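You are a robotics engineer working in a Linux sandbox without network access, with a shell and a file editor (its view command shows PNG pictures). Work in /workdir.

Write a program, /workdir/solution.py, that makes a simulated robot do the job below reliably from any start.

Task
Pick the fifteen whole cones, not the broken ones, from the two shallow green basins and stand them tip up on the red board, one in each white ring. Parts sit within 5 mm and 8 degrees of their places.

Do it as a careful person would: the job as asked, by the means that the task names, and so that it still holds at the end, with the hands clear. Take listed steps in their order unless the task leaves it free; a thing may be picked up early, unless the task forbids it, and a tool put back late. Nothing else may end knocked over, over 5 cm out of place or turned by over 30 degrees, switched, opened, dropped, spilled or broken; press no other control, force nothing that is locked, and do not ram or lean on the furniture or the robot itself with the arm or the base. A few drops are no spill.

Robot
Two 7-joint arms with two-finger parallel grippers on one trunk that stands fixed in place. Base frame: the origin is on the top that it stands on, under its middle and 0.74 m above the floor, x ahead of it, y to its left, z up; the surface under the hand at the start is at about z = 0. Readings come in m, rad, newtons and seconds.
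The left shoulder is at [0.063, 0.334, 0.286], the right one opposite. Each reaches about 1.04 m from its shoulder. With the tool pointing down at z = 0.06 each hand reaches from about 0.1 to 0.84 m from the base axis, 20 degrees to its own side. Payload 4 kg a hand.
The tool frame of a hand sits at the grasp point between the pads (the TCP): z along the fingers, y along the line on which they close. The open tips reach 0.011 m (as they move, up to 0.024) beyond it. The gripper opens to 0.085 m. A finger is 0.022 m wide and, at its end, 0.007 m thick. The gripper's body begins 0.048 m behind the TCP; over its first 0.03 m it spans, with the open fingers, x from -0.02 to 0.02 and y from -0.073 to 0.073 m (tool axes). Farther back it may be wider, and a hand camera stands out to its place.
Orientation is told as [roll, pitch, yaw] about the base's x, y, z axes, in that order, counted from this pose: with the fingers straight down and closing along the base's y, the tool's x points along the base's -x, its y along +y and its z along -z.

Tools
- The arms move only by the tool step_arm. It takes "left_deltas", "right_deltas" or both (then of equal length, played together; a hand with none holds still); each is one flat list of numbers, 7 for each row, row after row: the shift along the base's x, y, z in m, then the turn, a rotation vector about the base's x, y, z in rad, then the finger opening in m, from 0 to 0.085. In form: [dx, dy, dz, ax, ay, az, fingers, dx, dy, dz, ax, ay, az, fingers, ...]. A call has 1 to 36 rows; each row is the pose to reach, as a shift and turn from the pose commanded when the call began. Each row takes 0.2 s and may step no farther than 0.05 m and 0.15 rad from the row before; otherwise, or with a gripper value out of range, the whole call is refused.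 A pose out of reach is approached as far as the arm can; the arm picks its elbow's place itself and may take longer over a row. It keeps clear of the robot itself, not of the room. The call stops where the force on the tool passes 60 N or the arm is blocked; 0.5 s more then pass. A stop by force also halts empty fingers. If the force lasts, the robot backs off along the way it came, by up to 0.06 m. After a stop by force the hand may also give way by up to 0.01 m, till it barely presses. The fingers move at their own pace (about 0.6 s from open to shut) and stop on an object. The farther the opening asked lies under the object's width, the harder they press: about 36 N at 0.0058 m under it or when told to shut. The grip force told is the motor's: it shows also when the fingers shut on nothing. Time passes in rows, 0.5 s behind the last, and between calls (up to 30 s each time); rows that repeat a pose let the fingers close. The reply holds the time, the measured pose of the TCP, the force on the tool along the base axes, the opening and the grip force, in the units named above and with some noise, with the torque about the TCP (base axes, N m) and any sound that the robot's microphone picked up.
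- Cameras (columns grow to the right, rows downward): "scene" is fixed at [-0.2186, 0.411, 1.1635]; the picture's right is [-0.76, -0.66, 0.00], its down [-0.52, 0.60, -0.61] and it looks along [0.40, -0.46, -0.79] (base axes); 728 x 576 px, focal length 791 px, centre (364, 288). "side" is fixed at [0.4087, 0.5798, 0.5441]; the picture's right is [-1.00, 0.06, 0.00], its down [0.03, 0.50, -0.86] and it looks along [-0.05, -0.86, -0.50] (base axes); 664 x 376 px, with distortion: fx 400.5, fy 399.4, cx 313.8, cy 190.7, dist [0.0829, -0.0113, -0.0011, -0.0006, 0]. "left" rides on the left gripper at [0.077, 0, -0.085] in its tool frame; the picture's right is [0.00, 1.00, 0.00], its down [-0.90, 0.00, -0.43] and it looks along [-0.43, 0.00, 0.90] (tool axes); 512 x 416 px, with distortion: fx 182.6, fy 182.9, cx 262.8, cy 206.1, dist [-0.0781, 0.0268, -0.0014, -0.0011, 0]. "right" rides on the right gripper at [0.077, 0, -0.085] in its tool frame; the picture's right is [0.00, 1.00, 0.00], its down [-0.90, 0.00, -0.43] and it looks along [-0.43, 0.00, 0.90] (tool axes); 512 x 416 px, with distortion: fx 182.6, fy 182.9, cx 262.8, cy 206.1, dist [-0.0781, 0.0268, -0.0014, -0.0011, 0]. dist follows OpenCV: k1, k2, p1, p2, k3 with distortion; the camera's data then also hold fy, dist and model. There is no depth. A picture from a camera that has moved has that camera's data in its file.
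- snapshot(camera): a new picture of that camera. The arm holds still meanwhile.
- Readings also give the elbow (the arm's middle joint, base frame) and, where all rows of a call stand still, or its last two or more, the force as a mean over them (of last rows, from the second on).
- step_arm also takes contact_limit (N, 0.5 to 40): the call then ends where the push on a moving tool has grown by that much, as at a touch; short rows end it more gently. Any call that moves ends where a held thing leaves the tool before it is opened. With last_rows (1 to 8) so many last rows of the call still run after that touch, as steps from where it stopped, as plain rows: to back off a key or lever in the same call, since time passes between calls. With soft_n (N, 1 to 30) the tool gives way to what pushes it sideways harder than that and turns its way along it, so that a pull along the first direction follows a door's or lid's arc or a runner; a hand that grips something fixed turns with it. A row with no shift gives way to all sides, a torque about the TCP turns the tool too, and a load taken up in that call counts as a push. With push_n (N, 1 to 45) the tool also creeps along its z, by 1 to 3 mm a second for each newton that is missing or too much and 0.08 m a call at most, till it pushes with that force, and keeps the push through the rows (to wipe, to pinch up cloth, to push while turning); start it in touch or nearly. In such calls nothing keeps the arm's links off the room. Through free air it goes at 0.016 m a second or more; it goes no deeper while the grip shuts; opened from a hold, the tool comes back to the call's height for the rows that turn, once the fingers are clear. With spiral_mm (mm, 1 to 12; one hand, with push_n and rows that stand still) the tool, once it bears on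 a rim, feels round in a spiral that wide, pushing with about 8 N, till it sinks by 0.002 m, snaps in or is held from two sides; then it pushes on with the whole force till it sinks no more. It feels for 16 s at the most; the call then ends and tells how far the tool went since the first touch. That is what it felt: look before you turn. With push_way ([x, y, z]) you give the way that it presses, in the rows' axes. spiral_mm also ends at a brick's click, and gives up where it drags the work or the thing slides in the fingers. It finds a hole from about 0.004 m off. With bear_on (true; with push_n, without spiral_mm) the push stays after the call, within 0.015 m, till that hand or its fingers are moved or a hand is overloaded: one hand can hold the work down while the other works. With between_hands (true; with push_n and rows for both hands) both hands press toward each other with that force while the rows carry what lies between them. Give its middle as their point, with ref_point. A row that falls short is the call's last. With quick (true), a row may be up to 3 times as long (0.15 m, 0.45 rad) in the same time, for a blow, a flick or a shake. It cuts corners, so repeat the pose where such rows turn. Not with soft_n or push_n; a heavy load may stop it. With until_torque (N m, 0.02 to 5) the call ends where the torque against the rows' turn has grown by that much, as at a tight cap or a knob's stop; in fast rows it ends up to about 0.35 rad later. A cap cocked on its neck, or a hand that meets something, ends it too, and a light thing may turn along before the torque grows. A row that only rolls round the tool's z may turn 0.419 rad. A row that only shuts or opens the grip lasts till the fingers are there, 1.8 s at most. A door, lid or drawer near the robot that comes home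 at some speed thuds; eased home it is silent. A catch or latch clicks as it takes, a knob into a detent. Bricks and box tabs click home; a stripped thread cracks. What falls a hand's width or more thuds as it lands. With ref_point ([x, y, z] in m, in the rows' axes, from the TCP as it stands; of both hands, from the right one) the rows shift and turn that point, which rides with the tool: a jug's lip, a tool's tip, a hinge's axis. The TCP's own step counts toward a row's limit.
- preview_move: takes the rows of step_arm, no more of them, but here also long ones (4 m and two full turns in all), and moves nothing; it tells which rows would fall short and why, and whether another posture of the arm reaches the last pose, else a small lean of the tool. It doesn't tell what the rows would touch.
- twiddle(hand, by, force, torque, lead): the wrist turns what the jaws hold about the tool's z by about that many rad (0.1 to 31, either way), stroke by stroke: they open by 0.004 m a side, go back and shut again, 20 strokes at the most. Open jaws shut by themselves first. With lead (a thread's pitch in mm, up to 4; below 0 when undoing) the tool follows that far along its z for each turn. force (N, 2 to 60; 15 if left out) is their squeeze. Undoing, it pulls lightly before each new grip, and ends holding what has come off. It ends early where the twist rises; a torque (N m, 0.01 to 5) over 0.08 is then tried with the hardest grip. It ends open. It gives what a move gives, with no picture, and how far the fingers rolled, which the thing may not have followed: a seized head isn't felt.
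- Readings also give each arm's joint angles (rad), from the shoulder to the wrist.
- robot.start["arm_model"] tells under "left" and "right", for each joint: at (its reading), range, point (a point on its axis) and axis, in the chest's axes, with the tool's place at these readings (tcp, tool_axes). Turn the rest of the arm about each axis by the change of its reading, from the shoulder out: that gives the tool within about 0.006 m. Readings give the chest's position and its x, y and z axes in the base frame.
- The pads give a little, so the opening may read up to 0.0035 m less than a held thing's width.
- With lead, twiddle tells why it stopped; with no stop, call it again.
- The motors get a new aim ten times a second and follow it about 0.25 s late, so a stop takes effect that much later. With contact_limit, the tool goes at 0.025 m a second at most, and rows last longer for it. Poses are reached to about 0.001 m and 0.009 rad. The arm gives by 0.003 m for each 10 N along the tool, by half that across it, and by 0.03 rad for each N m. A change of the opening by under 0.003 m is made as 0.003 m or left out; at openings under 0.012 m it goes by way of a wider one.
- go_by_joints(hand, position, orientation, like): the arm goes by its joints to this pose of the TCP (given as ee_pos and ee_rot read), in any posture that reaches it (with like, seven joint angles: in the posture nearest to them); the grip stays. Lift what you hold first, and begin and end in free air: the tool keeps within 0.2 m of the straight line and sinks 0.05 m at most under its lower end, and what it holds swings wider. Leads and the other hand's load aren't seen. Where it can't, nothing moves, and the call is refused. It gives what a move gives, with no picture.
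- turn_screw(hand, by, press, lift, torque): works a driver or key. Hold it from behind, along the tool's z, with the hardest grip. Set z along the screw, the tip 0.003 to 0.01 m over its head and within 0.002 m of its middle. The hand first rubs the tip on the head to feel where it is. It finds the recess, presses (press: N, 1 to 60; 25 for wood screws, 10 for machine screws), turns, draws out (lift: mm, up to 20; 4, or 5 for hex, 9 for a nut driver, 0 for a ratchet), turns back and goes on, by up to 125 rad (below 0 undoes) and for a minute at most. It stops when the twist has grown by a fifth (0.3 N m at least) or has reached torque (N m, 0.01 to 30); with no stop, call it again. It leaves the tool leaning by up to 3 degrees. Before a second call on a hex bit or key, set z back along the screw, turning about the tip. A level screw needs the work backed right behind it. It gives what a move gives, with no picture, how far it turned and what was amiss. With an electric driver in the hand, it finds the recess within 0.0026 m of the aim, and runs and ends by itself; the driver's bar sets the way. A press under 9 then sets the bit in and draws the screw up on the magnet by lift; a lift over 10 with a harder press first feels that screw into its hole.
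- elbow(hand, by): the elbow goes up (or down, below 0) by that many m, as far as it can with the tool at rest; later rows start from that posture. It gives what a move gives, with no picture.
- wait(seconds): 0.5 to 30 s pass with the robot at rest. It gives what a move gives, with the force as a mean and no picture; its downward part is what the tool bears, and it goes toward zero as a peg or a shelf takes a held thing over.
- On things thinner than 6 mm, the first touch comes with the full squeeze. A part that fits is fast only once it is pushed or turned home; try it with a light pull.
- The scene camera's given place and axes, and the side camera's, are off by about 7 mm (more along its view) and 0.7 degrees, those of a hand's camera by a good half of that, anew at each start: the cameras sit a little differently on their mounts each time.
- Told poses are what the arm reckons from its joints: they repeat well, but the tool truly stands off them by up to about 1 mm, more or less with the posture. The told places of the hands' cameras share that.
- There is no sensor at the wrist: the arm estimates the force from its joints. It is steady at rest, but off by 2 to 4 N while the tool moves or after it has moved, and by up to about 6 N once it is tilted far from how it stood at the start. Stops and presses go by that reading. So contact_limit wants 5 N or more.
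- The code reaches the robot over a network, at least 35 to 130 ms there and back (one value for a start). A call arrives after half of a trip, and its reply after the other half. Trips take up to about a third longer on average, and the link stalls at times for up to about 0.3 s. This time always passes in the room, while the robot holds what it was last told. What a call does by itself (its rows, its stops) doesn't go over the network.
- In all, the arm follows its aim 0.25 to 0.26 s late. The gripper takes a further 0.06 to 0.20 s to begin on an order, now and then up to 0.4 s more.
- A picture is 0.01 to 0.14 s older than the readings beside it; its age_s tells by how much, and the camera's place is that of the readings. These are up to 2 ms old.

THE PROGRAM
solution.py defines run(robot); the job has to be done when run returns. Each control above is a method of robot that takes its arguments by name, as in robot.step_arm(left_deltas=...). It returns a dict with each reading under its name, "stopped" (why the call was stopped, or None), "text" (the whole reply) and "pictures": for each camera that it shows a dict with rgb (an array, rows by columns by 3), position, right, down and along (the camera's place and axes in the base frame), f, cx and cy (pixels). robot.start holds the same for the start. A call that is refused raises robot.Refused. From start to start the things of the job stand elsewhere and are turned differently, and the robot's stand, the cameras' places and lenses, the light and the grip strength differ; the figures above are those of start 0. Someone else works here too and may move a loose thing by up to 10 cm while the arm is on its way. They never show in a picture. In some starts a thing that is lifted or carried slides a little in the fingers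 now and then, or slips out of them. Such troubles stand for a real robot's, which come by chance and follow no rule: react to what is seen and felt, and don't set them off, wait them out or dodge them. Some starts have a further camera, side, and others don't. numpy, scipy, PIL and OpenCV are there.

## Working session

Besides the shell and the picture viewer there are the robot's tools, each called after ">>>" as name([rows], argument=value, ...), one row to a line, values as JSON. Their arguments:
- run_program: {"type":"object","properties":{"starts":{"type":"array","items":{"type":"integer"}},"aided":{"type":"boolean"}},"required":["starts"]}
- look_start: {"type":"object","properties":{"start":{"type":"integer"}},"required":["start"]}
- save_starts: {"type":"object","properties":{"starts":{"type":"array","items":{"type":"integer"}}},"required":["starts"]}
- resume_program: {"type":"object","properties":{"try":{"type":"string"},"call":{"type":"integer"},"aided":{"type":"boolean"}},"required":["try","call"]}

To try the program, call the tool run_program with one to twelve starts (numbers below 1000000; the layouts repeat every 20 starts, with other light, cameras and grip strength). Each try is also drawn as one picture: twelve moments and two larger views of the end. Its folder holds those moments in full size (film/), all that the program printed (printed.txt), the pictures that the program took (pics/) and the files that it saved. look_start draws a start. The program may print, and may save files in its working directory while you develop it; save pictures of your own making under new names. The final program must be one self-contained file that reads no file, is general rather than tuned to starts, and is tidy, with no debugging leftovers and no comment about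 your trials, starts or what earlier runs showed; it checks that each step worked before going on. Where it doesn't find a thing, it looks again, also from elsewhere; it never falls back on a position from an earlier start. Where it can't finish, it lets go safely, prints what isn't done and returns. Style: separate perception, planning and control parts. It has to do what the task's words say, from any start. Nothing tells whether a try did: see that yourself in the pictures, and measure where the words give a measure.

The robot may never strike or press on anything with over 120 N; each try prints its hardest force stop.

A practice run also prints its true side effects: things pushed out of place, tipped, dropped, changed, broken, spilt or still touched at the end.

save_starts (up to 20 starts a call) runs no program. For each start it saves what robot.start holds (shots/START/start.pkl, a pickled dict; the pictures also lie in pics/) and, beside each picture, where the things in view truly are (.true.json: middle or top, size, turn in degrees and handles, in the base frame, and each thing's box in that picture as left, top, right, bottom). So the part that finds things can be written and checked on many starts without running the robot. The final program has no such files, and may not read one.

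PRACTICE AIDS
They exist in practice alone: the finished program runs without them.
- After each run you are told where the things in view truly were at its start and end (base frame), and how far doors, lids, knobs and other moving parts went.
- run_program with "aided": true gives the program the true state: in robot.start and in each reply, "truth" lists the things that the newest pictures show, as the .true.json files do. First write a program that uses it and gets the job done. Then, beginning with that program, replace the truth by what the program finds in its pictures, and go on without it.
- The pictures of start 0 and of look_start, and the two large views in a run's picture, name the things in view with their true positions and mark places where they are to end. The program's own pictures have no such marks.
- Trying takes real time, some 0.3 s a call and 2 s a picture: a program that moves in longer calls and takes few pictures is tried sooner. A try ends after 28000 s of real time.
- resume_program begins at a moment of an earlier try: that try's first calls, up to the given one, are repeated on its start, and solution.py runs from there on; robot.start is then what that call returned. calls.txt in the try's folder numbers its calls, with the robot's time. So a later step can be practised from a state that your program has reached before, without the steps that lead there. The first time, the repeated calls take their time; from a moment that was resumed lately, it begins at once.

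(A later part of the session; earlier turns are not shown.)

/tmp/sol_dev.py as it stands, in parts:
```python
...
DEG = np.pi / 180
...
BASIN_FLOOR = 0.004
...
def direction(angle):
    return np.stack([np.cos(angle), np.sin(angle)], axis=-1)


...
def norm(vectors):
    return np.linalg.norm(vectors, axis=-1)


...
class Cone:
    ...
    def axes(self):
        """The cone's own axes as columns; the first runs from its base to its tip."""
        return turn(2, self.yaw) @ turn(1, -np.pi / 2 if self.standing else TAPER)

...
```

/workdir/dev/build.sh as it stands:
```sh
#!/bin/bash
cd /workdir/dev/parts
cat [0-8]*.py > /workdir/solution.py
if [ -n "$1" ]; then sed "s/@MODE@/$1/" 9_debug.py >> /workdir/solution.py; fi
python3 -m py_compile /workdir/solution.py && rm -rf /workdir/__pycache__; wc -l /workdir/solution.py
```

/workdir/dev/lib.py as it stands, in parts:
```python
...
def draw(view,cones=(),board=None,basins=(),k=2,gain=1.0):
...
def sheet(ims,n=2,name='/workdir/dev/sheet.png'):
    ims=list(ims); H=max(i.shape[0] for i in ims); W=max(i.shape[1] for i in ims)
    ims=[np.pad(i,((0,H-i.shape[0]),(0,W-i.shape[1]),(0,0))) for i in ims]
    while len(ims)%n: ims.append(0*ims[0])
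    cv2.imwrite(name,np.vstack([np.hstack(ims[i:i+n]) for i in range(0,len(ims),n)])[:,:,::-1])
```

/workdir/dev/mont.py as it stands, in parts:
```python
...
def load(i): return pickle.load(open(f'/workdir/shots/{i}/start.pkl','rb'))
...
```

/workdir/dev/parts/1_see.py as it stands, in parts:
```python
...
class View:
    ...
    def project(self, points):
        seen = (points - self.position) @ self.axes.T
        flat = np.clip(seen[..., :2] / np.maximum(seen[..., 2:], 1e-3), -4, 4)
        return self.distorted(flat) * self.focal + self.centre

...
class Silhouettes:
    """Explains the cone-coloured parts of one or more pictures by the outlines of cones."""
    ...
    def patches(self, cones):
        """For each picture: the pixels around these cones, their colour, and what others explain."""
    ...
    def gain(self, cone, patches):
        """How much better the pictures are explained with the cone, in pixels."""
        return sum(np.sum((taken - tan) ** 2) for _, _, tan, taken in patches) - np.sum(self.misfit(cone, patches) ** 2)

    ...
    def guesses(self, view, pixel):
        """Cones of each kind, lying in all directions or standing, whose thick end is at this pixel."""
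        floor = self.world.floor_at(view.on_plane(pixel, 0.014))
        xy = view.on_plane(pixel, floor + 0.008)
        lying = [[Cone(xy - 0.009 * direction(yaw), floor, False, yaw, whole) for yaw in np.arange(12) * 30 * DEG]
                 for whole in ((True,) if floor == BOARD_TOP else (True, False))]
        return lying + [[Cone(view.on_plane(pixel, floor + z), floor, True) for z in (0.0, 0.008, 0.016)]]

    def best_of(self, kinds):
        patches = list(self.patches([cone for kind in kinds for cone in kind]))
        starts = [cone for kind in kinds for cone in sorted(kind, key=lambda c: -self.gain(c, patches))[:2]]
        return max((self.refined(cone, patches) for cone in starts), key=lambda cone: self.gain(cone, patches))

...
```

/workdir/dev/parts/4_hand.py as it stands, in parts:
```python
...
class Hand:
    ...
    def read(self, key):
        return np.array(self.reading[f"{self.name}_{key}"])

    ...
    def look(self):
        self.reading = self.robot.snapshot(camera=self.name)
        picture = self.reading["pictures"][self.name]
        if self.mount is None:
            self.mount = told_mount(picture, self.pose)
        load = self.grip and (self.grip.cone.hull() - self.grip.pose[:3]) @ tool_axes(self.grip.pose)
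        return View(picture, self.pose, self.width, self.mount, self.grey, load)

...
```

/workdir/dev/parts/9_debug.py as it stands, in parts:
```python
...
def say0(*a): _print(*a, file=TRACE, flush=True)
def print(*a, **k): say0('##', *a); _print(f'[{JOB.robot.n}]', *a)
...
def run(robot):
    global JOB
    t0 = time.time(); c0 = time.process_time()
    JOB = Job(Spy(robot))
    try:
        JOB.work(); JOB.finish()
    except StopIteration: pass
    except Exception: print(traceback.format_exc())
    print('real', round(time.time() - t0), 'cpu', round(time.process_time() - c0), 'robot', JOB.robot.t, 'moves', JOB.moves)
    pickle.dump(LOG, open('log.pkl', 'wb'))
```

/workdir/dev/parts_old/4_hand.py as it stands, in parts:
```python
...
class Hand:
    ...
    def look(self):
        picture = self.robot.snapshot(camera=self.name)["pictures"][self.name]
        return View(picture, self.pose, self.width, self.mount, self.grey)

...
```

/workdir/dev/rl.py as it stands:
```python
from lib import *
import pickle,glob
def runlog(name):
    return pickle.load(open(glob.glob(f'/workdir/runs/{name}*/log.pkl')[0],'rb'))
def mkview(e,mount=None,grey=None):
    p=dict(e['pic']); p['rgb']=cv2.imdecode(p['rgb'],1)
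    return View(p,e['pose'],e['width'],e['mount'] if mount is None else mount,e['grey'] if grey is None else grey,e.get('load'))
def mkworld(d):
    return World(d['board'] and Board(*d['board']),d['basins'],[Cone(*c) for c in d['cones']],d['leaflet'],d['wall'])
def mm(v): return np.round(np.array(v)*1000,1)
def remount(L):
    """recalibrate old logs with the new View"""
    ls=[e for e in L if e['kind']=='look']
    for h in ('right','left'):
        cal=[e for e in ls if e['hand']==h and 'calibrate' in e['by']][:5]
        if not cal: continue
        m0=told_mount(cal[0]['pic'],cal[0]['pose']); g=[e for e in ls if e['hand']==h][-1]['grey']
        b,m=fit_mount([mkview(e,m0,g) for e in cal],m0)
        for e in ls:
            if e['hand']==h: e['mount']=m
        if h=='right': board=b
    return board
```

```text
truly, at the start (base frame, m): whole cone middle [0.303, 0.389, 0.01], turned -78.0 degrees; whole cone middle [0.277, 0.272, 0.01], turned -108.0 degrees; whole cone middle [0.345, 0.284, 0.01], turned -2.0 degrees; whole cone middle [0.355, 0.231, 0.01], turned 11.0 degrees; whole cone middle [0.361, 0.344, 0.01], turned 127.0 degrees; whole cone middle [0.365, 0.406, 0.01], turned -10.0 degrees; whole cone middle [0.418, 0.355, 0.01], turned -93.0 degrees; whole cone middle [0.418, 0.279, 0.01], turned 48.0 degrees; whole cone middle [0.235, -0.233, 0.01], turned -16.0 degrees; whole cone middle [0.226, -0.289, 0.01], turned -168.0 degrees; whole cone middle [0.313, -0.352, 0.01], turned 82.0 degrees; whole cone middle [0.3, -0.276, 0.01], turned 108.0 degrees; whole cone middle [0.38, -0.264, 0.01], turned 173.0 degrees; whole cone middle [0.285, -0.198, 0.01], turned -64.0 degrees; whole cone middle [0.363, -0.326, 0.01], turned 106.0 degrees;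 shallow basin middle [0.341, 0.32, 0.021], turned 96.0 degrees
truly, at the end (base frame, m): whole cone middle [0.303, 0.389, 0.01], turned -78.0 degrees; whole cone middle [0.277, 0.272, 0.01], turned -108.0 degrees; whole cone middle [0.345, 0.284, 0.01], turned -2.0 degrees; whole cone middle [0.355, 0.231, 0.01], turned 11.0 degrees; whole cone middle [0.361, 0.344, 0.01], turned 127.0 degrees; whole cone middle [0.365, 0.406, 0.01], turned -10.0 degrees; whole cone middle [0.418, 0.355, 0.01], turned -93.0 degrees; whole cone middle [0.418, 0.279, 0.01], turned 48.0 degrees; whole cone middle [0.235, -0.233, 0.01], turned -16.0 degrees; whole cone middle [0.226, -0.289, 0.01], turned -168.0 degrees; whole cone middle [0.313, -0.352, 0.01], turned 82.0 degrees; whole cone middle [0.3, -0.276, 0.01], turned 108.0 degrees; whole cone middle [0.38, -0.264, 0.01], turned 173.0 degrees; whole cone middle [0.285, -0.198, 0.01], turned -64.0 degrees; whole cone middle [0.363, -0.326, 0.01], turned 106.0 degrees; broken cone middle [0.341, -0.205, 0.012], turned 95.0 degrees
[4] Traceback (most recent call last):
  File "solution.py", line 1508, in run
    JOB.work(); JOB.finish()
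    ~~~~~~~~^^
  File "solution.py", line 1407, in work
    self.survey()
    ~~~~~~~~~~~^^
  File "solution.py", line 1463, in g
    r = f(self, *a, **k); after(self, r, *a, **k); return r
  File "solution.py", line 1246, in survey
    self.search()
    ~~~~~~~~~~~^^
  File "solution.py", line 1201, in search
    view = self.view_of((0.32, middle + shift), 0.38, np.array([0, 0.3, -0.3, np.pi]))
  File "solution.py", line 1182, in view_of
    return self.hand.look()
           ~~~~~~~~~~~~~~^^
  File "solution.py", line 1463, in g
    r = f(self, *a, **k); after(self, r, *a, **k); return r
  File "solution.py", line 1045, in look
    self.mount = told_mount(picture, self.pose)
                                     ^^^^^^^^^
  File "solution.py", line 1030, in pose
    axes = Rotation.from_euler("xyz", self.read("ee_rot")).as_matrix() @ TOLD_ZERO
                                      ~~~~~~~~~^^^^^^^^^^
  File "solution.py", line 1026, in read
    return np.array(self.reading[f"{self.name}_{key}"])
                    ~~~~~~~~~~~~^^^^^^^^^^^^^^^^^^^^^^
KeyError: 'right_ee_rot'

[4] real 4 cpu 0 robot 8.3 moves 0

start 42: the program ran to its end; ended at 6 s after 4 calls; force stops 0; side effects: none; picture: runs/012_start42/film.png
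truly, at the start (base frame, m): whole cone middle [0.253, 0.317, 0.01], turned -86.0 degrees; whole cone middle [0.212, 0.205, 0.01], turned -116.0 degrees; whole cone middle [0.281, 0.207, 0.01], turned -10.0 degrees; whole cone middle [0.283, 0.153, 0.01], turned 4.0 degrees; whole cone middle [0.304, 0.264, 0.01], turned 119.0 degrees; whole cone middle [0.317, 0.325, 0.01], turned -18.0 degrees; whole cone middle [0.362, 0.268, 0.01], turned -101.0 degrees; whole cone middle [0.351, 0.193, 0.01], turned 40.0 degrees; whole cone middle [0.271, -0.302, 0.01], turned -50.0 degrees; whole cone middle [0.233, -0.343, 0.01], turned 158.0 degrees; whole cone middle [0.268, -0.444, 0.01], turned 48.0 degrees; whole cone middle [0.301, -0.373, 0.01], turned 74.0 degrees; whole cone middle [0.373, -0.409, 0.01], turned 139.0 degrees; whole cone middle [0.332, -0.301, 0.01], turned -98.0 degrees; whole cone middle [0.325, -0.451, 0.01], turned 72.0 degrees; cone leaflet middle [0.648, -0.109, 0.133], turned -97.0 degrees
truly, at the end (base frame, m): whole cone middle [0.253, 0.317, 0.01], turned -86.0 degrees; whole cone middle [0.212, 0.205, 0.01], turned -116.0 degrees; whole cone middle [0.281, 0.207, 0.01], turned -10.0 degrees; whole cone middle [0.283, 0.153, 0.01], turned 4.0 degrees; whole cone middle [0.304, 0.264, 0.01], turned 119.0 degrees; whole cone middle [0.317, 0.325, 0.01], turned -18.0 degrees; whole cone middle [0.362, 0.268, 0.01], turned -101.0 degrees; whole cone middle [0.351, 0.193, 0.01], turned 40.0 degrees; whole cone middle [0.271, -0.302, 0.01], turned -50.0 degrees; whole cone middle [0.233, -0.343, 0.01], turned 158.0 degrees; whole cone middle [0.268, -0.444, 0.01], turned 48.0 degrees; whole cone middle [0.301, -0.373, 0.01], turned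 74.0 degrees; whole cone middle [0.373, -0.409, 0.01], turned 139.0 degrees; whole cone middle [0.332, -0.301, 0.01], turned -98.0 degrees; whole cone middle [0.325, -0.451, 0.01], turned 72.0 degrees; broken cone middle [0.374, -0.337, 0.012], turned 61.0 degrees
[4] Traceback (most recent call last):
  File "solution.py", line 1508, in run
    JOB.work(); JOB.finish()
    ~~~~~~~~^^
  File "solution.py", line 1407, in work
    self.survey()
    ~~~~~~~~~~~^^
  File "solution.py", line 1463, in g
    r = f(self, *a, **k); after(self, r, *a, **k); return r
  File "solution.py", line 1246, in survey
    self.search()
    ~~~~~~~~~~~^^
  File "solution.py", line 1201, in search
    view = self.view_of((0.32, middle + shift), 0.38, np.array([0, 0.3, -0.3, np.pi]))
  File "solution.py", line 1182, in view_of
    return self.hand.look()
           ~~~~~~~~~~~~~~^^
  File "solution.py", line 1463, in g
    r = f(self, *a, **k); after(self, r, *a, **k); return r
  File "solution.py", line 1045, in look
    self.mount = told_mount(picture, self.pose)
                                     ^^^^^^^^^
  File "solution.py", line 1030, in pose
    axes = Rotation.from_euler("xyz", self.read("ee_rot")).as_matrix() @ TOLD_ZERO
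                                      ~~~~~~~~~^^^^^^^^^^
  File "solution.py", line 1026, in read
    return np.array(self.reading[f"{self.name}_{key}"])
                    ~~~~~~~~~~~~^^^^^^^^^^^^^^^^^^^^^^
KeyError: 'right_ee_rot'

[4] real 3 cpu 0 robot 5.6 moves 0
```

```bash
cd /workdir/dev/parts; python3 - <<'E'
s=open('4_hand.py').read()
s=s.replace('''        self.reading = self.robot.snapshot(camera=self.name)
        picture = self.reading["pictures"][self.name]
''','''        picture = self.robot.snapshot(camera=self.name)["pictures"][self.name]
''')
open('4_hand.py','w').write(s)
s=open('9_debug.py').read()
s=s.replace("except Exception: print(traceback.format_exc())","except Exception: say0(traceback.format_exc()); print('CRASH', traceback.format_exc()[-120:])")
open('9_debug.py','w').write(s)
E
cd /workdir; dev/build.sh full
```

```text
1511 /workdir/solution.py
```

>>> run_program(starts=[30,41], aided=true)

```text
start 30: the program ran to its end; ended at 1344 s after 593 calls; force stops 0; side effects: none; picture: runs/013_start30/film.png
truly, at the start (base frame, m): whole cone middle [0.258, 0.157, 0.01], turned -69.0 degrees; whole cone middle [0.25, 0.037, 0.01], turned -100.0 degrees; whole cone middle [0.315, 0.059, 0.01], turned 7.0 degrees; whole cone middle [0.333, 0.008, 0.01], turned 20.0 degrees; whole cone middle [0.321, 0.121, 0.01], turned 135.0 degrees; whole cone middle [0.317, 0.183, 0.01], turned -1.0 degrees; whole cone middle [0.376, 0.14, 0.01], turned -84.0 degrees; whole cone middle [0.387, 0.065, 0.01], turned 57.0 degrees; whole cone middle [0.33, -0.458, 0.01], turned -59.0 degrees; whole cone middle [0.286, -0.493, 0.01], turned 149.0 degrees; whole cone middle [0.305, -0.598, 0.01], turned 39.0 degrees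; whole cone middle [0.348, -0.534, 0.01], turned 65.0 degrees; whole cone middle [0.414, -0.58, 0.01], turned 130.0 degrees; whole cone middle [0.39, -0.467, 0.01], turned -107.0 degrees; whole cone middle [0.36, -0.614, 0.01], turned 63.0 degrees; cone leaflet middle [0.658, -0.219, 0.133], turned -87.0 degrees
truly, at the end (base frame, m): whole cone middle [0.305, -0.291, 0.033], turned 70.0 degrees; whole cone middle [0.384, -0.25, 0.033], turned 39.0 degrees; whole cone middle [0.385, -0.17, 0.033], turned 106.0 degrees; whole cone middle [0.385, -0.291, 0.033], turned 110.0 degrees; whole cone middle [0.346, -0.13, 0.033], turned 135.0 degrees; whole cone middle [0.306, -0.13, 0.033], turned -146.0 degrees; whole cone middle [0.346, -0.17, 0.033], turned -60.0 degrees; whole cone middle [0.345, -0.25, 0.033], turned 28.0 degrees; whole cone middle [0.386, -0.21, 0.033], turned 179.0 degrees; whole cone middle [0.346, -0.289, 0.033], turned -88.0 degrees; whole cone middle [0.306, -0.209, 0.033], turned -59.0 degrees; whole cone middle [0.345, -0.209, 0.033], turned -161.0 degrees; whole cone middle [0.307, -0.249, 0.033], turned -31.0 degrees; whole cone middle [0.385, -0.13, 0.033], turned -178.0 degrees; whole cone middle [0.306, -0.17, 0.033], turned -60.0 degrees; broken cone middle [0.275, -0.557, 0.012], turned 41.0 degrees
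[229] Looking again: the right hand was stopped on its way (stopped in row 5 (right hand): the held thing left the tool; the commanded pose is now the measured one).
[593] Done: all 15 whole cones stand in their rings.
[593] real 919 cpu 73 robot 1343.9 moves 46

start 41: the program ran to its end; ended at 1407 s after 608 calls; force stops 0; side effects: none; picture: runs/013_start41/film.png
truly, at the start (base frame, m): whole cone middle [0.303, 0.389, 0.01], turned -78.0 degrees; whole cone middle [0.277, 0.272, 0.01], turned -108.0 degrees; whole cone middle [0.345, 0.284, 0.01], turned -2.0 degrees; whole cone middle [0.355, 0.231, 0.01], turned 11.0 degrees; whole cone middle [0.361, 0.344, 0.01], turned 127.0 degrees; whole cone middle [0.365, 0.406, 0.01], turned -10.0 degrees; whole cone middle [0.418, 0.355, 0.01], turned -93.0 degrees; whole cone middle [0.418, 0.279, 0.01], turned 48.0 degrees; whole cone middle [0.235, -0.233, 0.01], turned -16.0 degrees; whole cone middle [0.226, -0.289, 0.01], turned -168.0 degrees; whole cone middle [0.313, -0.352, 0.01], turned 82.0 degrees; whole cone middle [0.3, -0.276, 0.01], turned 108.0 degrees; whole cone middle [0.38, -0.264, 0.01], turned 173.0 degrees; whole cone middle [0.285, -0.198, 0.01], turned -64.0 degrees; whole cone middle [0.363, -0.326, 0.01], turned 106.0 degrees; shallow basin middle [0.341, 0.32, 0.021], turned 96.0 degrees
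truly, at the end (base frame, m): whole cone middle [0.306, -0.04, 0.033], turned -45.0 degrees; whole cone middle [0.385, 0.0, 0.033], turned 95.0 degrees; whole cone middle [0.386, 0.04, 0.033], turned 108.0 degrees; whole cone middle [0.386, -0.04, 0.033], turned 89.0 degrees; whole cone middle [0.345, 0.121, 0.033], turned -9.0 degrees; whole cone middle [0.306, 0.121, 0.033], turned -76.0 degrees; whole cone middle [0.345, 0.08, 0.033], turned -15.0 degrees; whole cone middle [0.386, 0.121, 0.033], turned -58.0 degrees; whole cone middle [0.346, -0.04, 0.033], turned 134.0 degrees; whole cone middle [0.305, 0.04, 0.033], turned -102.0 degrees; whole cone middle [0.306, 0.081, 0.033], turned -47.0 degrees; whole cone middle [0.345, 0.0, 0.033], turned -107.0 degrees; whole cone middle [0.346, 0.039, 0.033], turned 106.0 degrees; whole cone middle [0.386, 0.08, 0.033], turned 121.0 degrees; whole cone middle [0.305, 0.0, 0.033], turned 135.0 degrees; broken cone middle [0.263, -0.343, 0.012], turned 84.0 degrees
[608] Done: all 15 whole cones stand in their rings.
[608] real 938 cpu 75 robot 1407.4 moves 46
```

```bash
cd /workdir; cat > dev/st.py <<'E'
import re,sys,glob,numpy as np
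for d in sorted(sum((glob.glob(f'/workdir/runs/{a}*/trace.txt') for a in sys.argv[1:]),[])):
    T=open(d).read().split('\n'); name=d.split('/')[-2]
    seq='';W={k:[] for k in 'TRS'};dn={k:[] for k in 'TRS'};dw={k:[] for k in 'TRS'};miss=[];k=None;ref=0
    for l in T:
        if ' pick ' in l:
            k=l.split(' pick ')[1][0]; seq+=k; w=float(l.split(' w ')[1].split()[1]); W[k].append(w)
        elif '   down' in l: dn[k].append(float(l.split(' w ')[0].split()[-1])); dw[k].append(float(l.split(' w ')[1].split()[0])-w)
        elif '   miss' in l: miss.append(float(l.split('miss')[1].split()[0]))
        elif 'HAND' in l: seq+='|'+l.split()[-1][0]
        elif 'Looking' in l: seq+='!'
        elif 'survey' in l: seq+='@'
        elif 'refused' in l: ref+=1
    r=lambda v:(min(v),max(v)) if v else None
    print(name,seq.replace('TRS','.'),'ref',ref,'miss',r(miss),'wR',r(W['R']),'dw',[round(min(dw[k]+[0]),1) for k in 'TRS'],'down',[r(dn[k]) for k in 'TRS'])
E
python3 dev/st.py 013; grep -n -B3 -A6 "Looking" runs/013_start30/trace.txt | cut -c1-200; grep -E "survey|mount|SOUND|STOP" runs/013_*/trace.txt | cut -c1-260
```

```text
013_start30 |r@......!@S.........@ ref 0 miss (0.6, 2.2) wR (14.7, 15.0) dw [-0.3, -0.4, -0.7] down [(-0.6, 0.7), (0.0, 1.9), (-0.9, 1.5)]
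013_start41 |r@.........S.....|l.@ ref 0 miss (0.5, 2.2) wR (14.5, 15.7) dw [0.0, 0.0, 0.0] down [(-0.6, 0.6), (-0.7, 1.9), (-0.8, 0.4)]
42-[221 496s]    down [ 460.  -231.1] [90. -0. 41.] 0.7 w 15.0 20.2 [-0.6 -2.2  0.7]
43-[228 508s] r pick S [ 460.7 -250.7] [15.  0.  0.] w 16.3 16.8 20.5 err [-0.3 -0.7  0. ] w tilt 0
44-[229] STOP step_arm stopped in row 5 (right hand): the held thing left the tool; the commanded pose is now the measured one
45:## Looking again: the right hand was stopped on its way (stopped in row 5 (right hand): the held thing left the tool; the commanded pose is now the measured one).
46-[242 530s] survey [ 344.9 -209.4] 90.2 [[305.0, 94.4], [350.5, -534.2]] 0.546 whole 15 broken 3 standing 6 [1.3, 0.8, 2.0, 1.1, 76.8, 2.0]
47-[247 544s] r pick S [ 461.1 -251.8] [75.  0. -0.] w 16.3 16.8 19.9 err [ 0.1 -0.8  0. ] w tilt 0
48-[252 554s]    down [ 345.6 -289.9] [75.  0. -0.] -0.4 w 16.8 19.8 [-1.8 -0.7  3.1]
49-[255 557s]    miss 1.5 err [ 0.9 -1.9  0. ] w tilt 0
50-[260 571s] r pick T [387.4  65.8] [ 54. -11.  -0.] w 19.0 19.9 19.7 err [ 0.4  0.8 -0.9] w tilt 99
51-[263 585s]    down [ 466.1 -144.4] [-92. -11.  -0.] -0.4 w 19.9 19.6 [-0.4 -0.2  0.2]
runs/013_start30/trace.txt:[15 35s] mount right [ 3.4640e+02  3.4930e+02 -1.5395e+03  8.0200e+01  8.0000e-01 -8.8900e+01] [95. 96. 94.]
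runs/013_start30/trace.txt:[27 50s] survey [ 344.8 -209.7] 90.2 [[305.1, 94.1], [350.4, -534.2]] 0.546 whole 15 broken 3 standing 0 []
runs/013_start30/trace.txt:[229] STOP step_arm stopped in row 5 (right hand): the held thing left the tool; the commanded pose is now the measured one
runs/013_start30/trace.txt:[242 530s] survey [ 344.9 -209.4] 90.2 [[305.0, 94.4], [350.5, -534.2]] 0.546 whole 15 broken 3 standing 6 [1.3, 0.8, 2.0, 1.1, 76.8, 2.0]
runs/013_start30/trace.txt:[592 1338s] survey [ 345.  -210.1] 90.2 [[304.8, 94.2], [350.8, -534.2]] 0.546 whole 15 broken 3 standing 15 [1.3, 1.2, 1.1, 1.2, 1.2, 0.7, 1.2, 1.4, 1.9, 1.9, 1.2, 1.3, 0.6, 1.7, 1.5]
runs/013_start41/trace.txt:[18 40s] mount right [ 3.4370e+02  3.5260e+02 -1.5339e+03  7.8000e+01  1.0000e+00 -8.5600e+01] [ 95. 110. 113.]
runs/013_start41/trace.txt:[30 58s] survey [345.   39.7] 90.1 [[340.9, 319.2], [301.8, -275.2]] 0.552 whole 15 broken 3 standing 0 []
runs/013_start41/trace.txt:[550 1282s] mount left [ 3.5180e+02  3.5830e+02 -1.5401e+03  7.9700e+01 -2.0000e-01 -8.6800e+01] [101. 108. 109.]
runs/013_start41/trace.txt:[605 1398s] survey [344.3  40.5] 89.9 [[340.1, 319.7], [301.8, -274.1]] 0.549 whole 16 broken 2 standing 16 [1.2, 1.0, 1.4, 1.7, 1.3, 1.6, 0.7, 2.4, 1.6, 1.5, 0.9, 2.7, 1.7, 1.5, 1.8, 231.2]
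```

View /workdir/runs/013_start30/film.png

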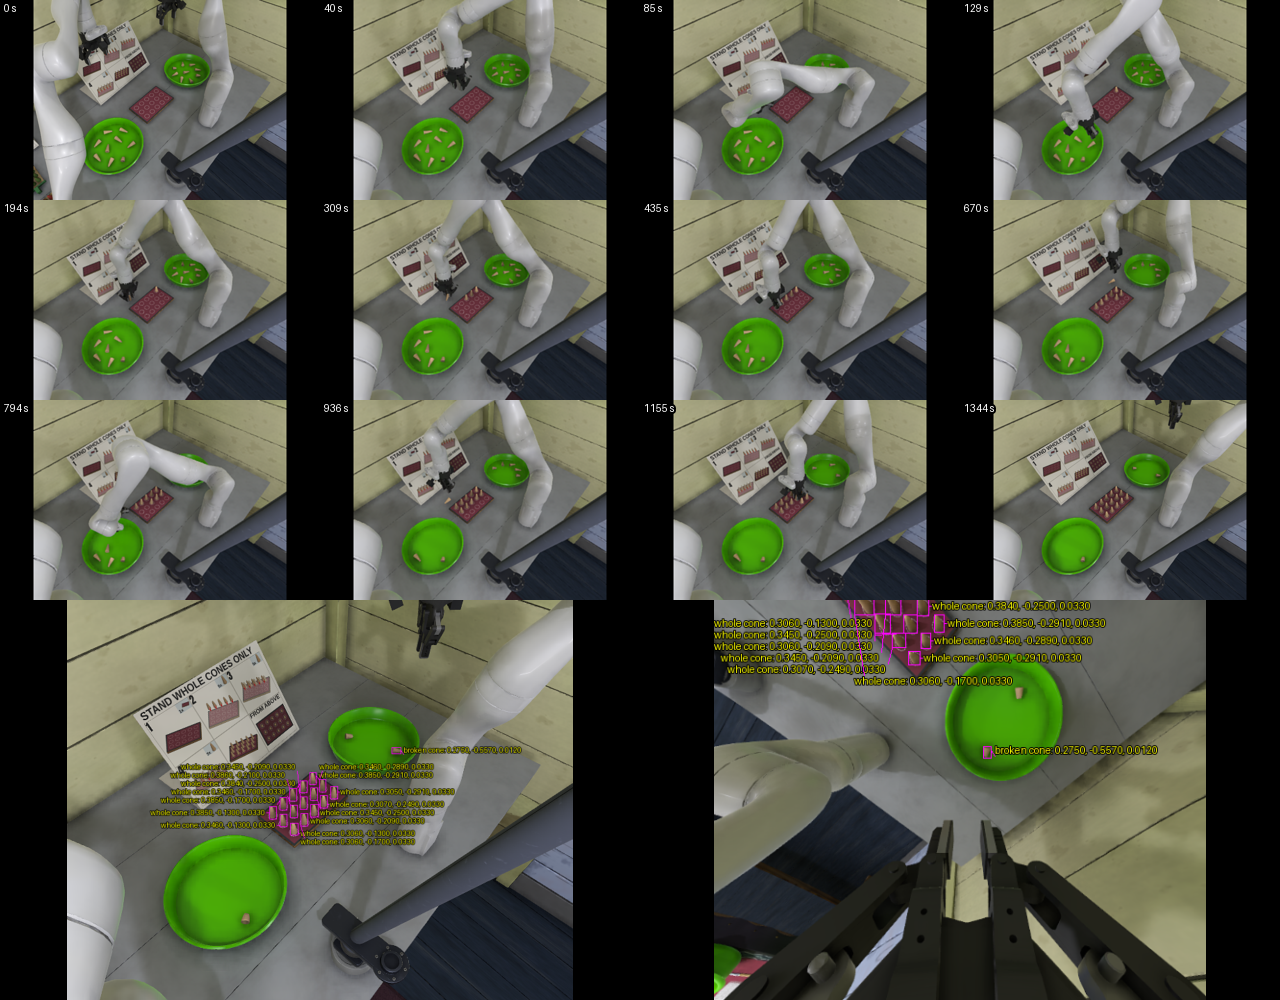

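```bash
cd /workdir/dev; grep -n -B4 -A4 "pick S \[ *3[0-9][0-9]" ../runs/013_start41/trace.txt | cut -c1-140 | head -12; cat > t1.py <<'E'
from rl import *
L=runlog('013_start41')
ls=[e for e in L if e['kind']=='look'][-6:]
W=mkworld([e for e in L if e['kind']=='world'][-1]['world'])
ims=[]
for k in (2,4):
    vs=[mkview(e) for e in ls[k:k+2]]
    for t in ls[k]['truth']:
        if t['name']=='broken cone': print(t['centre'],t['yaw'])
    for c in W.cones:
        if c.floor==BASIN_FLOOR and norm(c.spot-vs[0].position[:2])<.25:
            S=Silhouettes(vs,W); P=list(S.patches([c])); print(mm(c.spot),c.standing,c.whole,round(c.yaw/DEG),S.gain(c,P))
            px=vs[0].project(c.base+c.axes[:,0]*.009)
            for kind in S.guesses(vs[0],px):
                b=S.best_of([kind]); print('   ',mm(b.spot),b.standing,b.whole,round(b.yaw/DEG),round(S.gain(b,P)))
            for v,t in zip(vs,S.tan):
                x,y=(v.project(c.middle)*5).astype(int); im=draw(v,[c],k=5,gain=1.2)[max(y-110,0):y+110,max(x-110,0):x+110]; ims.append(im)
                ims.append(np.dstack([cv2.resize((t*255).astype(np.uint8),None,fx=5,fy=5,interpolation=0)[max(y-110,0):y+110,max(x-110,0):x+110]]*3))
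sheet(ims,4)
E
python3 t1.py
```

```text
63-[333 778s]    down [461.5 104.4] [165.  -0.  41.] 0.3 w 15.7 19.1 [-0.5 -1.   4.4]
64-[340 790s] r pick S [480.4  99.7] [75. -0. -0.] w 16.3 16.5 15.9 err [ 0.4 -1.3  0. ] w tilt 0
65-[345 801s]    down [345.3  79.6] [75. -0. -0.] 0.0 w 16.5 16.4 [-0.4 -1.2  3.4]
66-[348 804s]    miss 1.0 err [ 1.4 -0.5  0. ] w tilt 0
67:[353 812s] r pick S [385.5  77.3] [75.  0.  0.] w 16.5 15.9 16.8 err [ 0.5 -1.7  0. ] w tilt 0
68-[358 824s]    down [385.3  79.4] [60.  0.  0.] 0.3 w 15.9 16.5 [-0.8 -1.4  3.8]
69-[361 827s]    miss 1.4 err [ 0.1 -1.3  0. ] w tilt 0
70-[366 839s] r pick T [361.  343.5] [127.   0. -28.] w 19.0 19.1 17.7 err [ 0.  -0.5 -0.9] w tilt 99
71-[369 850s]    down [456.8 131.4] [105.   0. -28.] -0.6 w 19.1 17.8 [ 0.4 -0.3  2.7]
[263.5 348.1] True True 0 130.17047193584006
    [270.9 343.8] False True 150 94
    [258.2 356.8] False False 302 144
    [263.8 347.9] True True 0 131
[0.341, -0.205, 0.012] 94.0
[ 263.6 -330. ] False False 264 160.41121843074527
    [ 263.5 -328.8] False True 264 139
    [ 263.2 -330.3] False False 265 161
    [ 263.8 -338.4] True True 0 94
[ 339.9 -192.2] False False 274 196.74553767707104
    [ 340.5 -191.4] False True 270 159
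    [ 339.7 -192.5] False False 274 197
    [ 339.6 -201.3] True True 0 155
```

View /workdir/dev/sheet.png

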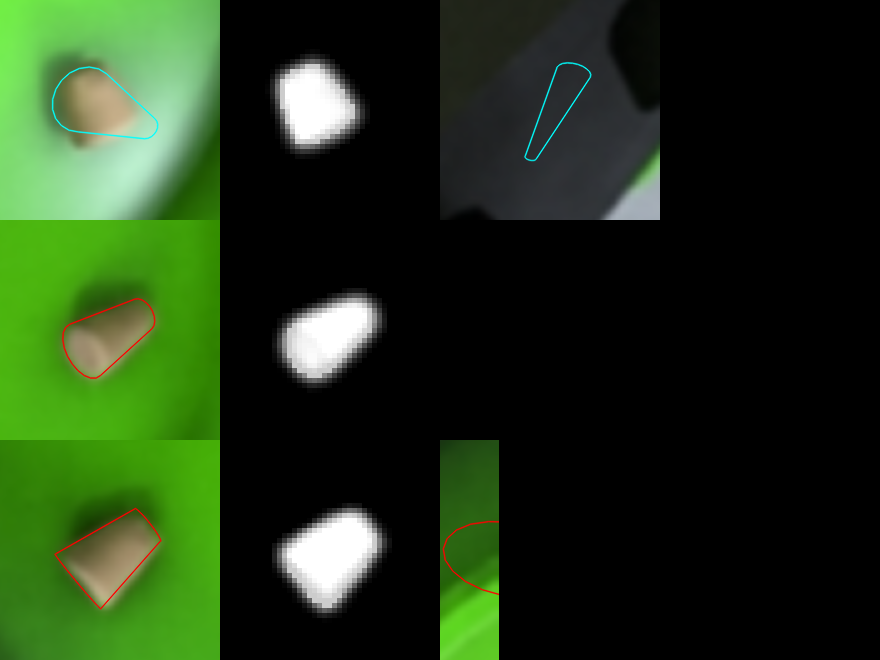

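```bash
cd /workdir/dev; cat > t1.py <<'E'
from rl import *
L=runlog('013_start41')
ls=[e for e in L if e['kind']=='look'][-7:]
for e in ls: print(e['n'],e['hand'],mm(e['pose'][:3]),(e['pose'][3:]/DEG).round(),e['by'])
W=mkworld([e for e in L if e['kind']=='world'][-1]['world'])
ims=[]
for k in (3,):
    vs=[mkview(e) for e in ls[k:k+2]]
    for t in ls[k]['truth']+ls[k+1]['truth']:
        if t['name']=='broken cone': print(t['centre'],t['yaw'])
    for c in W.cones:
        if c.floor==BASIN_FLOOR and c.spot[1]>0:
            S=Silhouettes(vs,W); P=list(S.patches([c])); print(mm(c.spot),c.standing,c.whole,round(c.yaw/DEG),S.gain(c,P))
            px=vs[0].project(c.base+c.axes[:,0]*.009)
            for kind in S.guesses(vs[0],px):
                b=S.best_of([kind]); print('   ',mm(b.spot),b.standing,b.whole,round(b.yaw/DEG),round(S.gain(b,P)))
            for v,t in zip(vs,S.tan):
                x,y=(v.project(c.middle)*5).astype(int); im=draw(v,[c],k=5,gain=1.2)[max(y-110,0):y+110,max(x-110,0):x+110]; ims.append(im)
                ims.append(np.dstack([cv2.resize((t*255).astype(np.uint8),None,fx=5,fy=5,interpolation=0)[max(y-110,0):y+110,max(x-110,0):x+110]]*3))
sheet(ims,4)
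E
python3 t1.py
```

```text
594 left [282.3 101.5 194.9] [-70.  -0.  -0.] ['g', 'survey', 'views_of', 'view_of']
596 left [363.1 102.1 194.7] [-70.  -0.  -0.] ['g', 'survey', 'views_of', 'view_of']
598 left [300.7 384.2 194.9] [-90.   0.  -0.] ['g', 'survey', 'views_of', 'view_of']
600 left [381.7 384.2 194.4] [-90.  -0.   0.] ['g', 'survey', 'views_of', 'view_of']
602 left [ 228.7 -218.6  195.5] [-60.   0.  -0.] ['g', 'survey', 'views_of', 'view_of']
605 left [ 310.7 -198.9  188.1] [-30. -15.  -0.] ['g', 'survey', 'views_of', 'view_of']
607 left [386.1 122.4 110.1] [-0.  0.  0.] ['move_all', 'move_one', 'pick', 'recheck']
[263.5 348.1] True True 0 130.17047193584006
    [270.9 343.8] False True 150 94
    [258.2 356.8] False False 302 144
    [263.8 347.9] True True 0 131
```

View /workdir/dev/sheet.png

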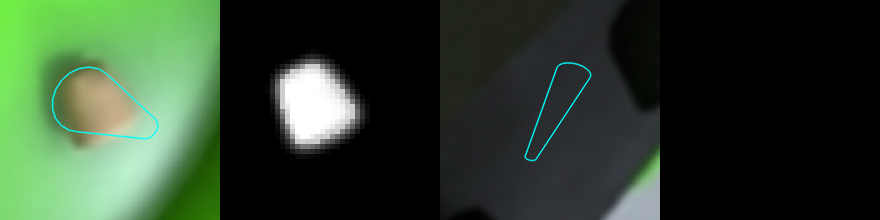

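```bash
cd /workdir/dev; sed -i 's/for k in (3,)/for k in (2,)/; /^for e in ls: print/d' t1.py; cat >> t1.py <<'E'
vs=[mkview(e) for e in ls[0:2]]
ims+=[draw(v,W.cones,k=1)[:220] for v in vs]
sheet([np.hstack(ims[:4]),np.hstack(ims[4:])],1)
E
python3 t1.py
```

```text
[0.265, 0.347, 0.012] 122.0
[263.5 348.1] True True 0 273.20235832331446
    [271.3 343.1] False True 148 211
    [258.  357.3] False False 302 297
    [263.5 348.1] True True 0 273
```

View /workdir/dev/sheet.png

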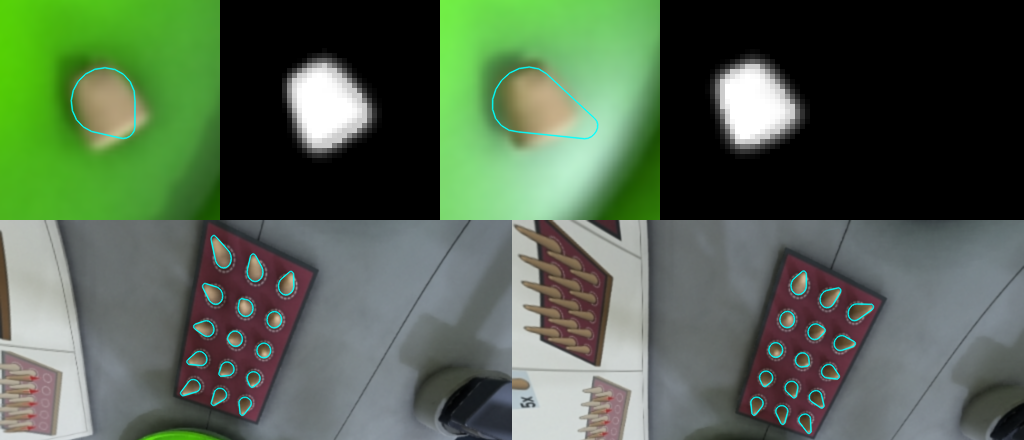

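```bash
cd /workdir/dev; python3 - <<'E'
import json,glob,collections
S=collections.Counter()
for f in glob.glob('/workdir/shots/*/pics/*.true.json'):
    d=json.load(open(f)); d=d if isinstance(d,list) else d.get('things',d)
    for t in d:
        if t['name']=='broken cone': S[str(t.get('size'))]+=1; last=t
print(S,last)
E
cat > t1.py <<'E'
from rl import *
import itertools
res=[]
for name in ['008_start2%d'%i for i in range(0,10,2)]+['013_start30','013_start41']:
    L=runlog(name)
    if name<'012': remount(L)
    iw=[i for i,e in enumerate(L) if e['kind']=='world'][0]; W=mkworld(L[iw]['world'])
    ls=[e for e in L[:iw] if e['kind']=='look'][-4:]
    out=[]
    for k in (0,2):
        vs=[mkview(e) for e in ls[k:k+2]]; S=Silhouettes(vs,W)
        for c in W.cones:
            if not c.whole and norm(c.spot-vs[0].position[:2])<.22:
                P=list(S.patches([replace(c,whole=True)])); best=[]
                for Ln in (.018,.020,.022,.024,.026,.028):
                    import sol_dev; sol_dev.STUMP_LENGTH=Ln
                    b=S.best_of([[c],[replace(c,spot=c.spot+.022*direction(c.yaw),yaw=c.yaw+np.pi)]]); best.append(round(S.gain(b,P)))
                sol_dev.STUMP_LENGTH=.025
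                out.append(best)
    print(name,out)
E
python3 t1.py
```

```text
Counter({'[0.019, 0.019, 0.024]': 36, '[0.019, 0.019, 0.026]': 20}) {'name': 'broken cone', 'centre': [0.208, -0.689, 0.012], 'size': [0.019, 0.019, 0.026], 'yaw': 51.0, 'tilt': 99, 'foot_top_z': [0.0, 0.023]}
008_start20 [[639, 677, 711, 738, 751, 749], [322, 332, 344, 353, 356, 350], [299, 307, 309, 302, 288, 271]]
008_start22 [[588, 622, 651, 669, 673, 662], [279, 289, 301, 307, 305, 296], [335, 345, 350, 345, 331, 314]]
008_start24 [[569, 601, 628, 646, 650, 639], [284, 293, 305, 311, 309, 301], [284, 292, 290, 279, 262, 245]]
008_start26 [[257, 263, 262, 253, 239, 222], [566, 598, 623, 640, 643, 633], [283, 293, 306, 311, 310, 303]]Traceback (most recent call last):
  File "/workdir/dev/t1.py", line 6, in <module>
    if name<'012': remount(L)
                   ~~~~~~~^^^
  File "/workdir/dev/rl.py", line 22, in remount
    return board
           ^^^^^
UnboundLocalError: cannot access local variable 'board' where it is not associated with a value
```

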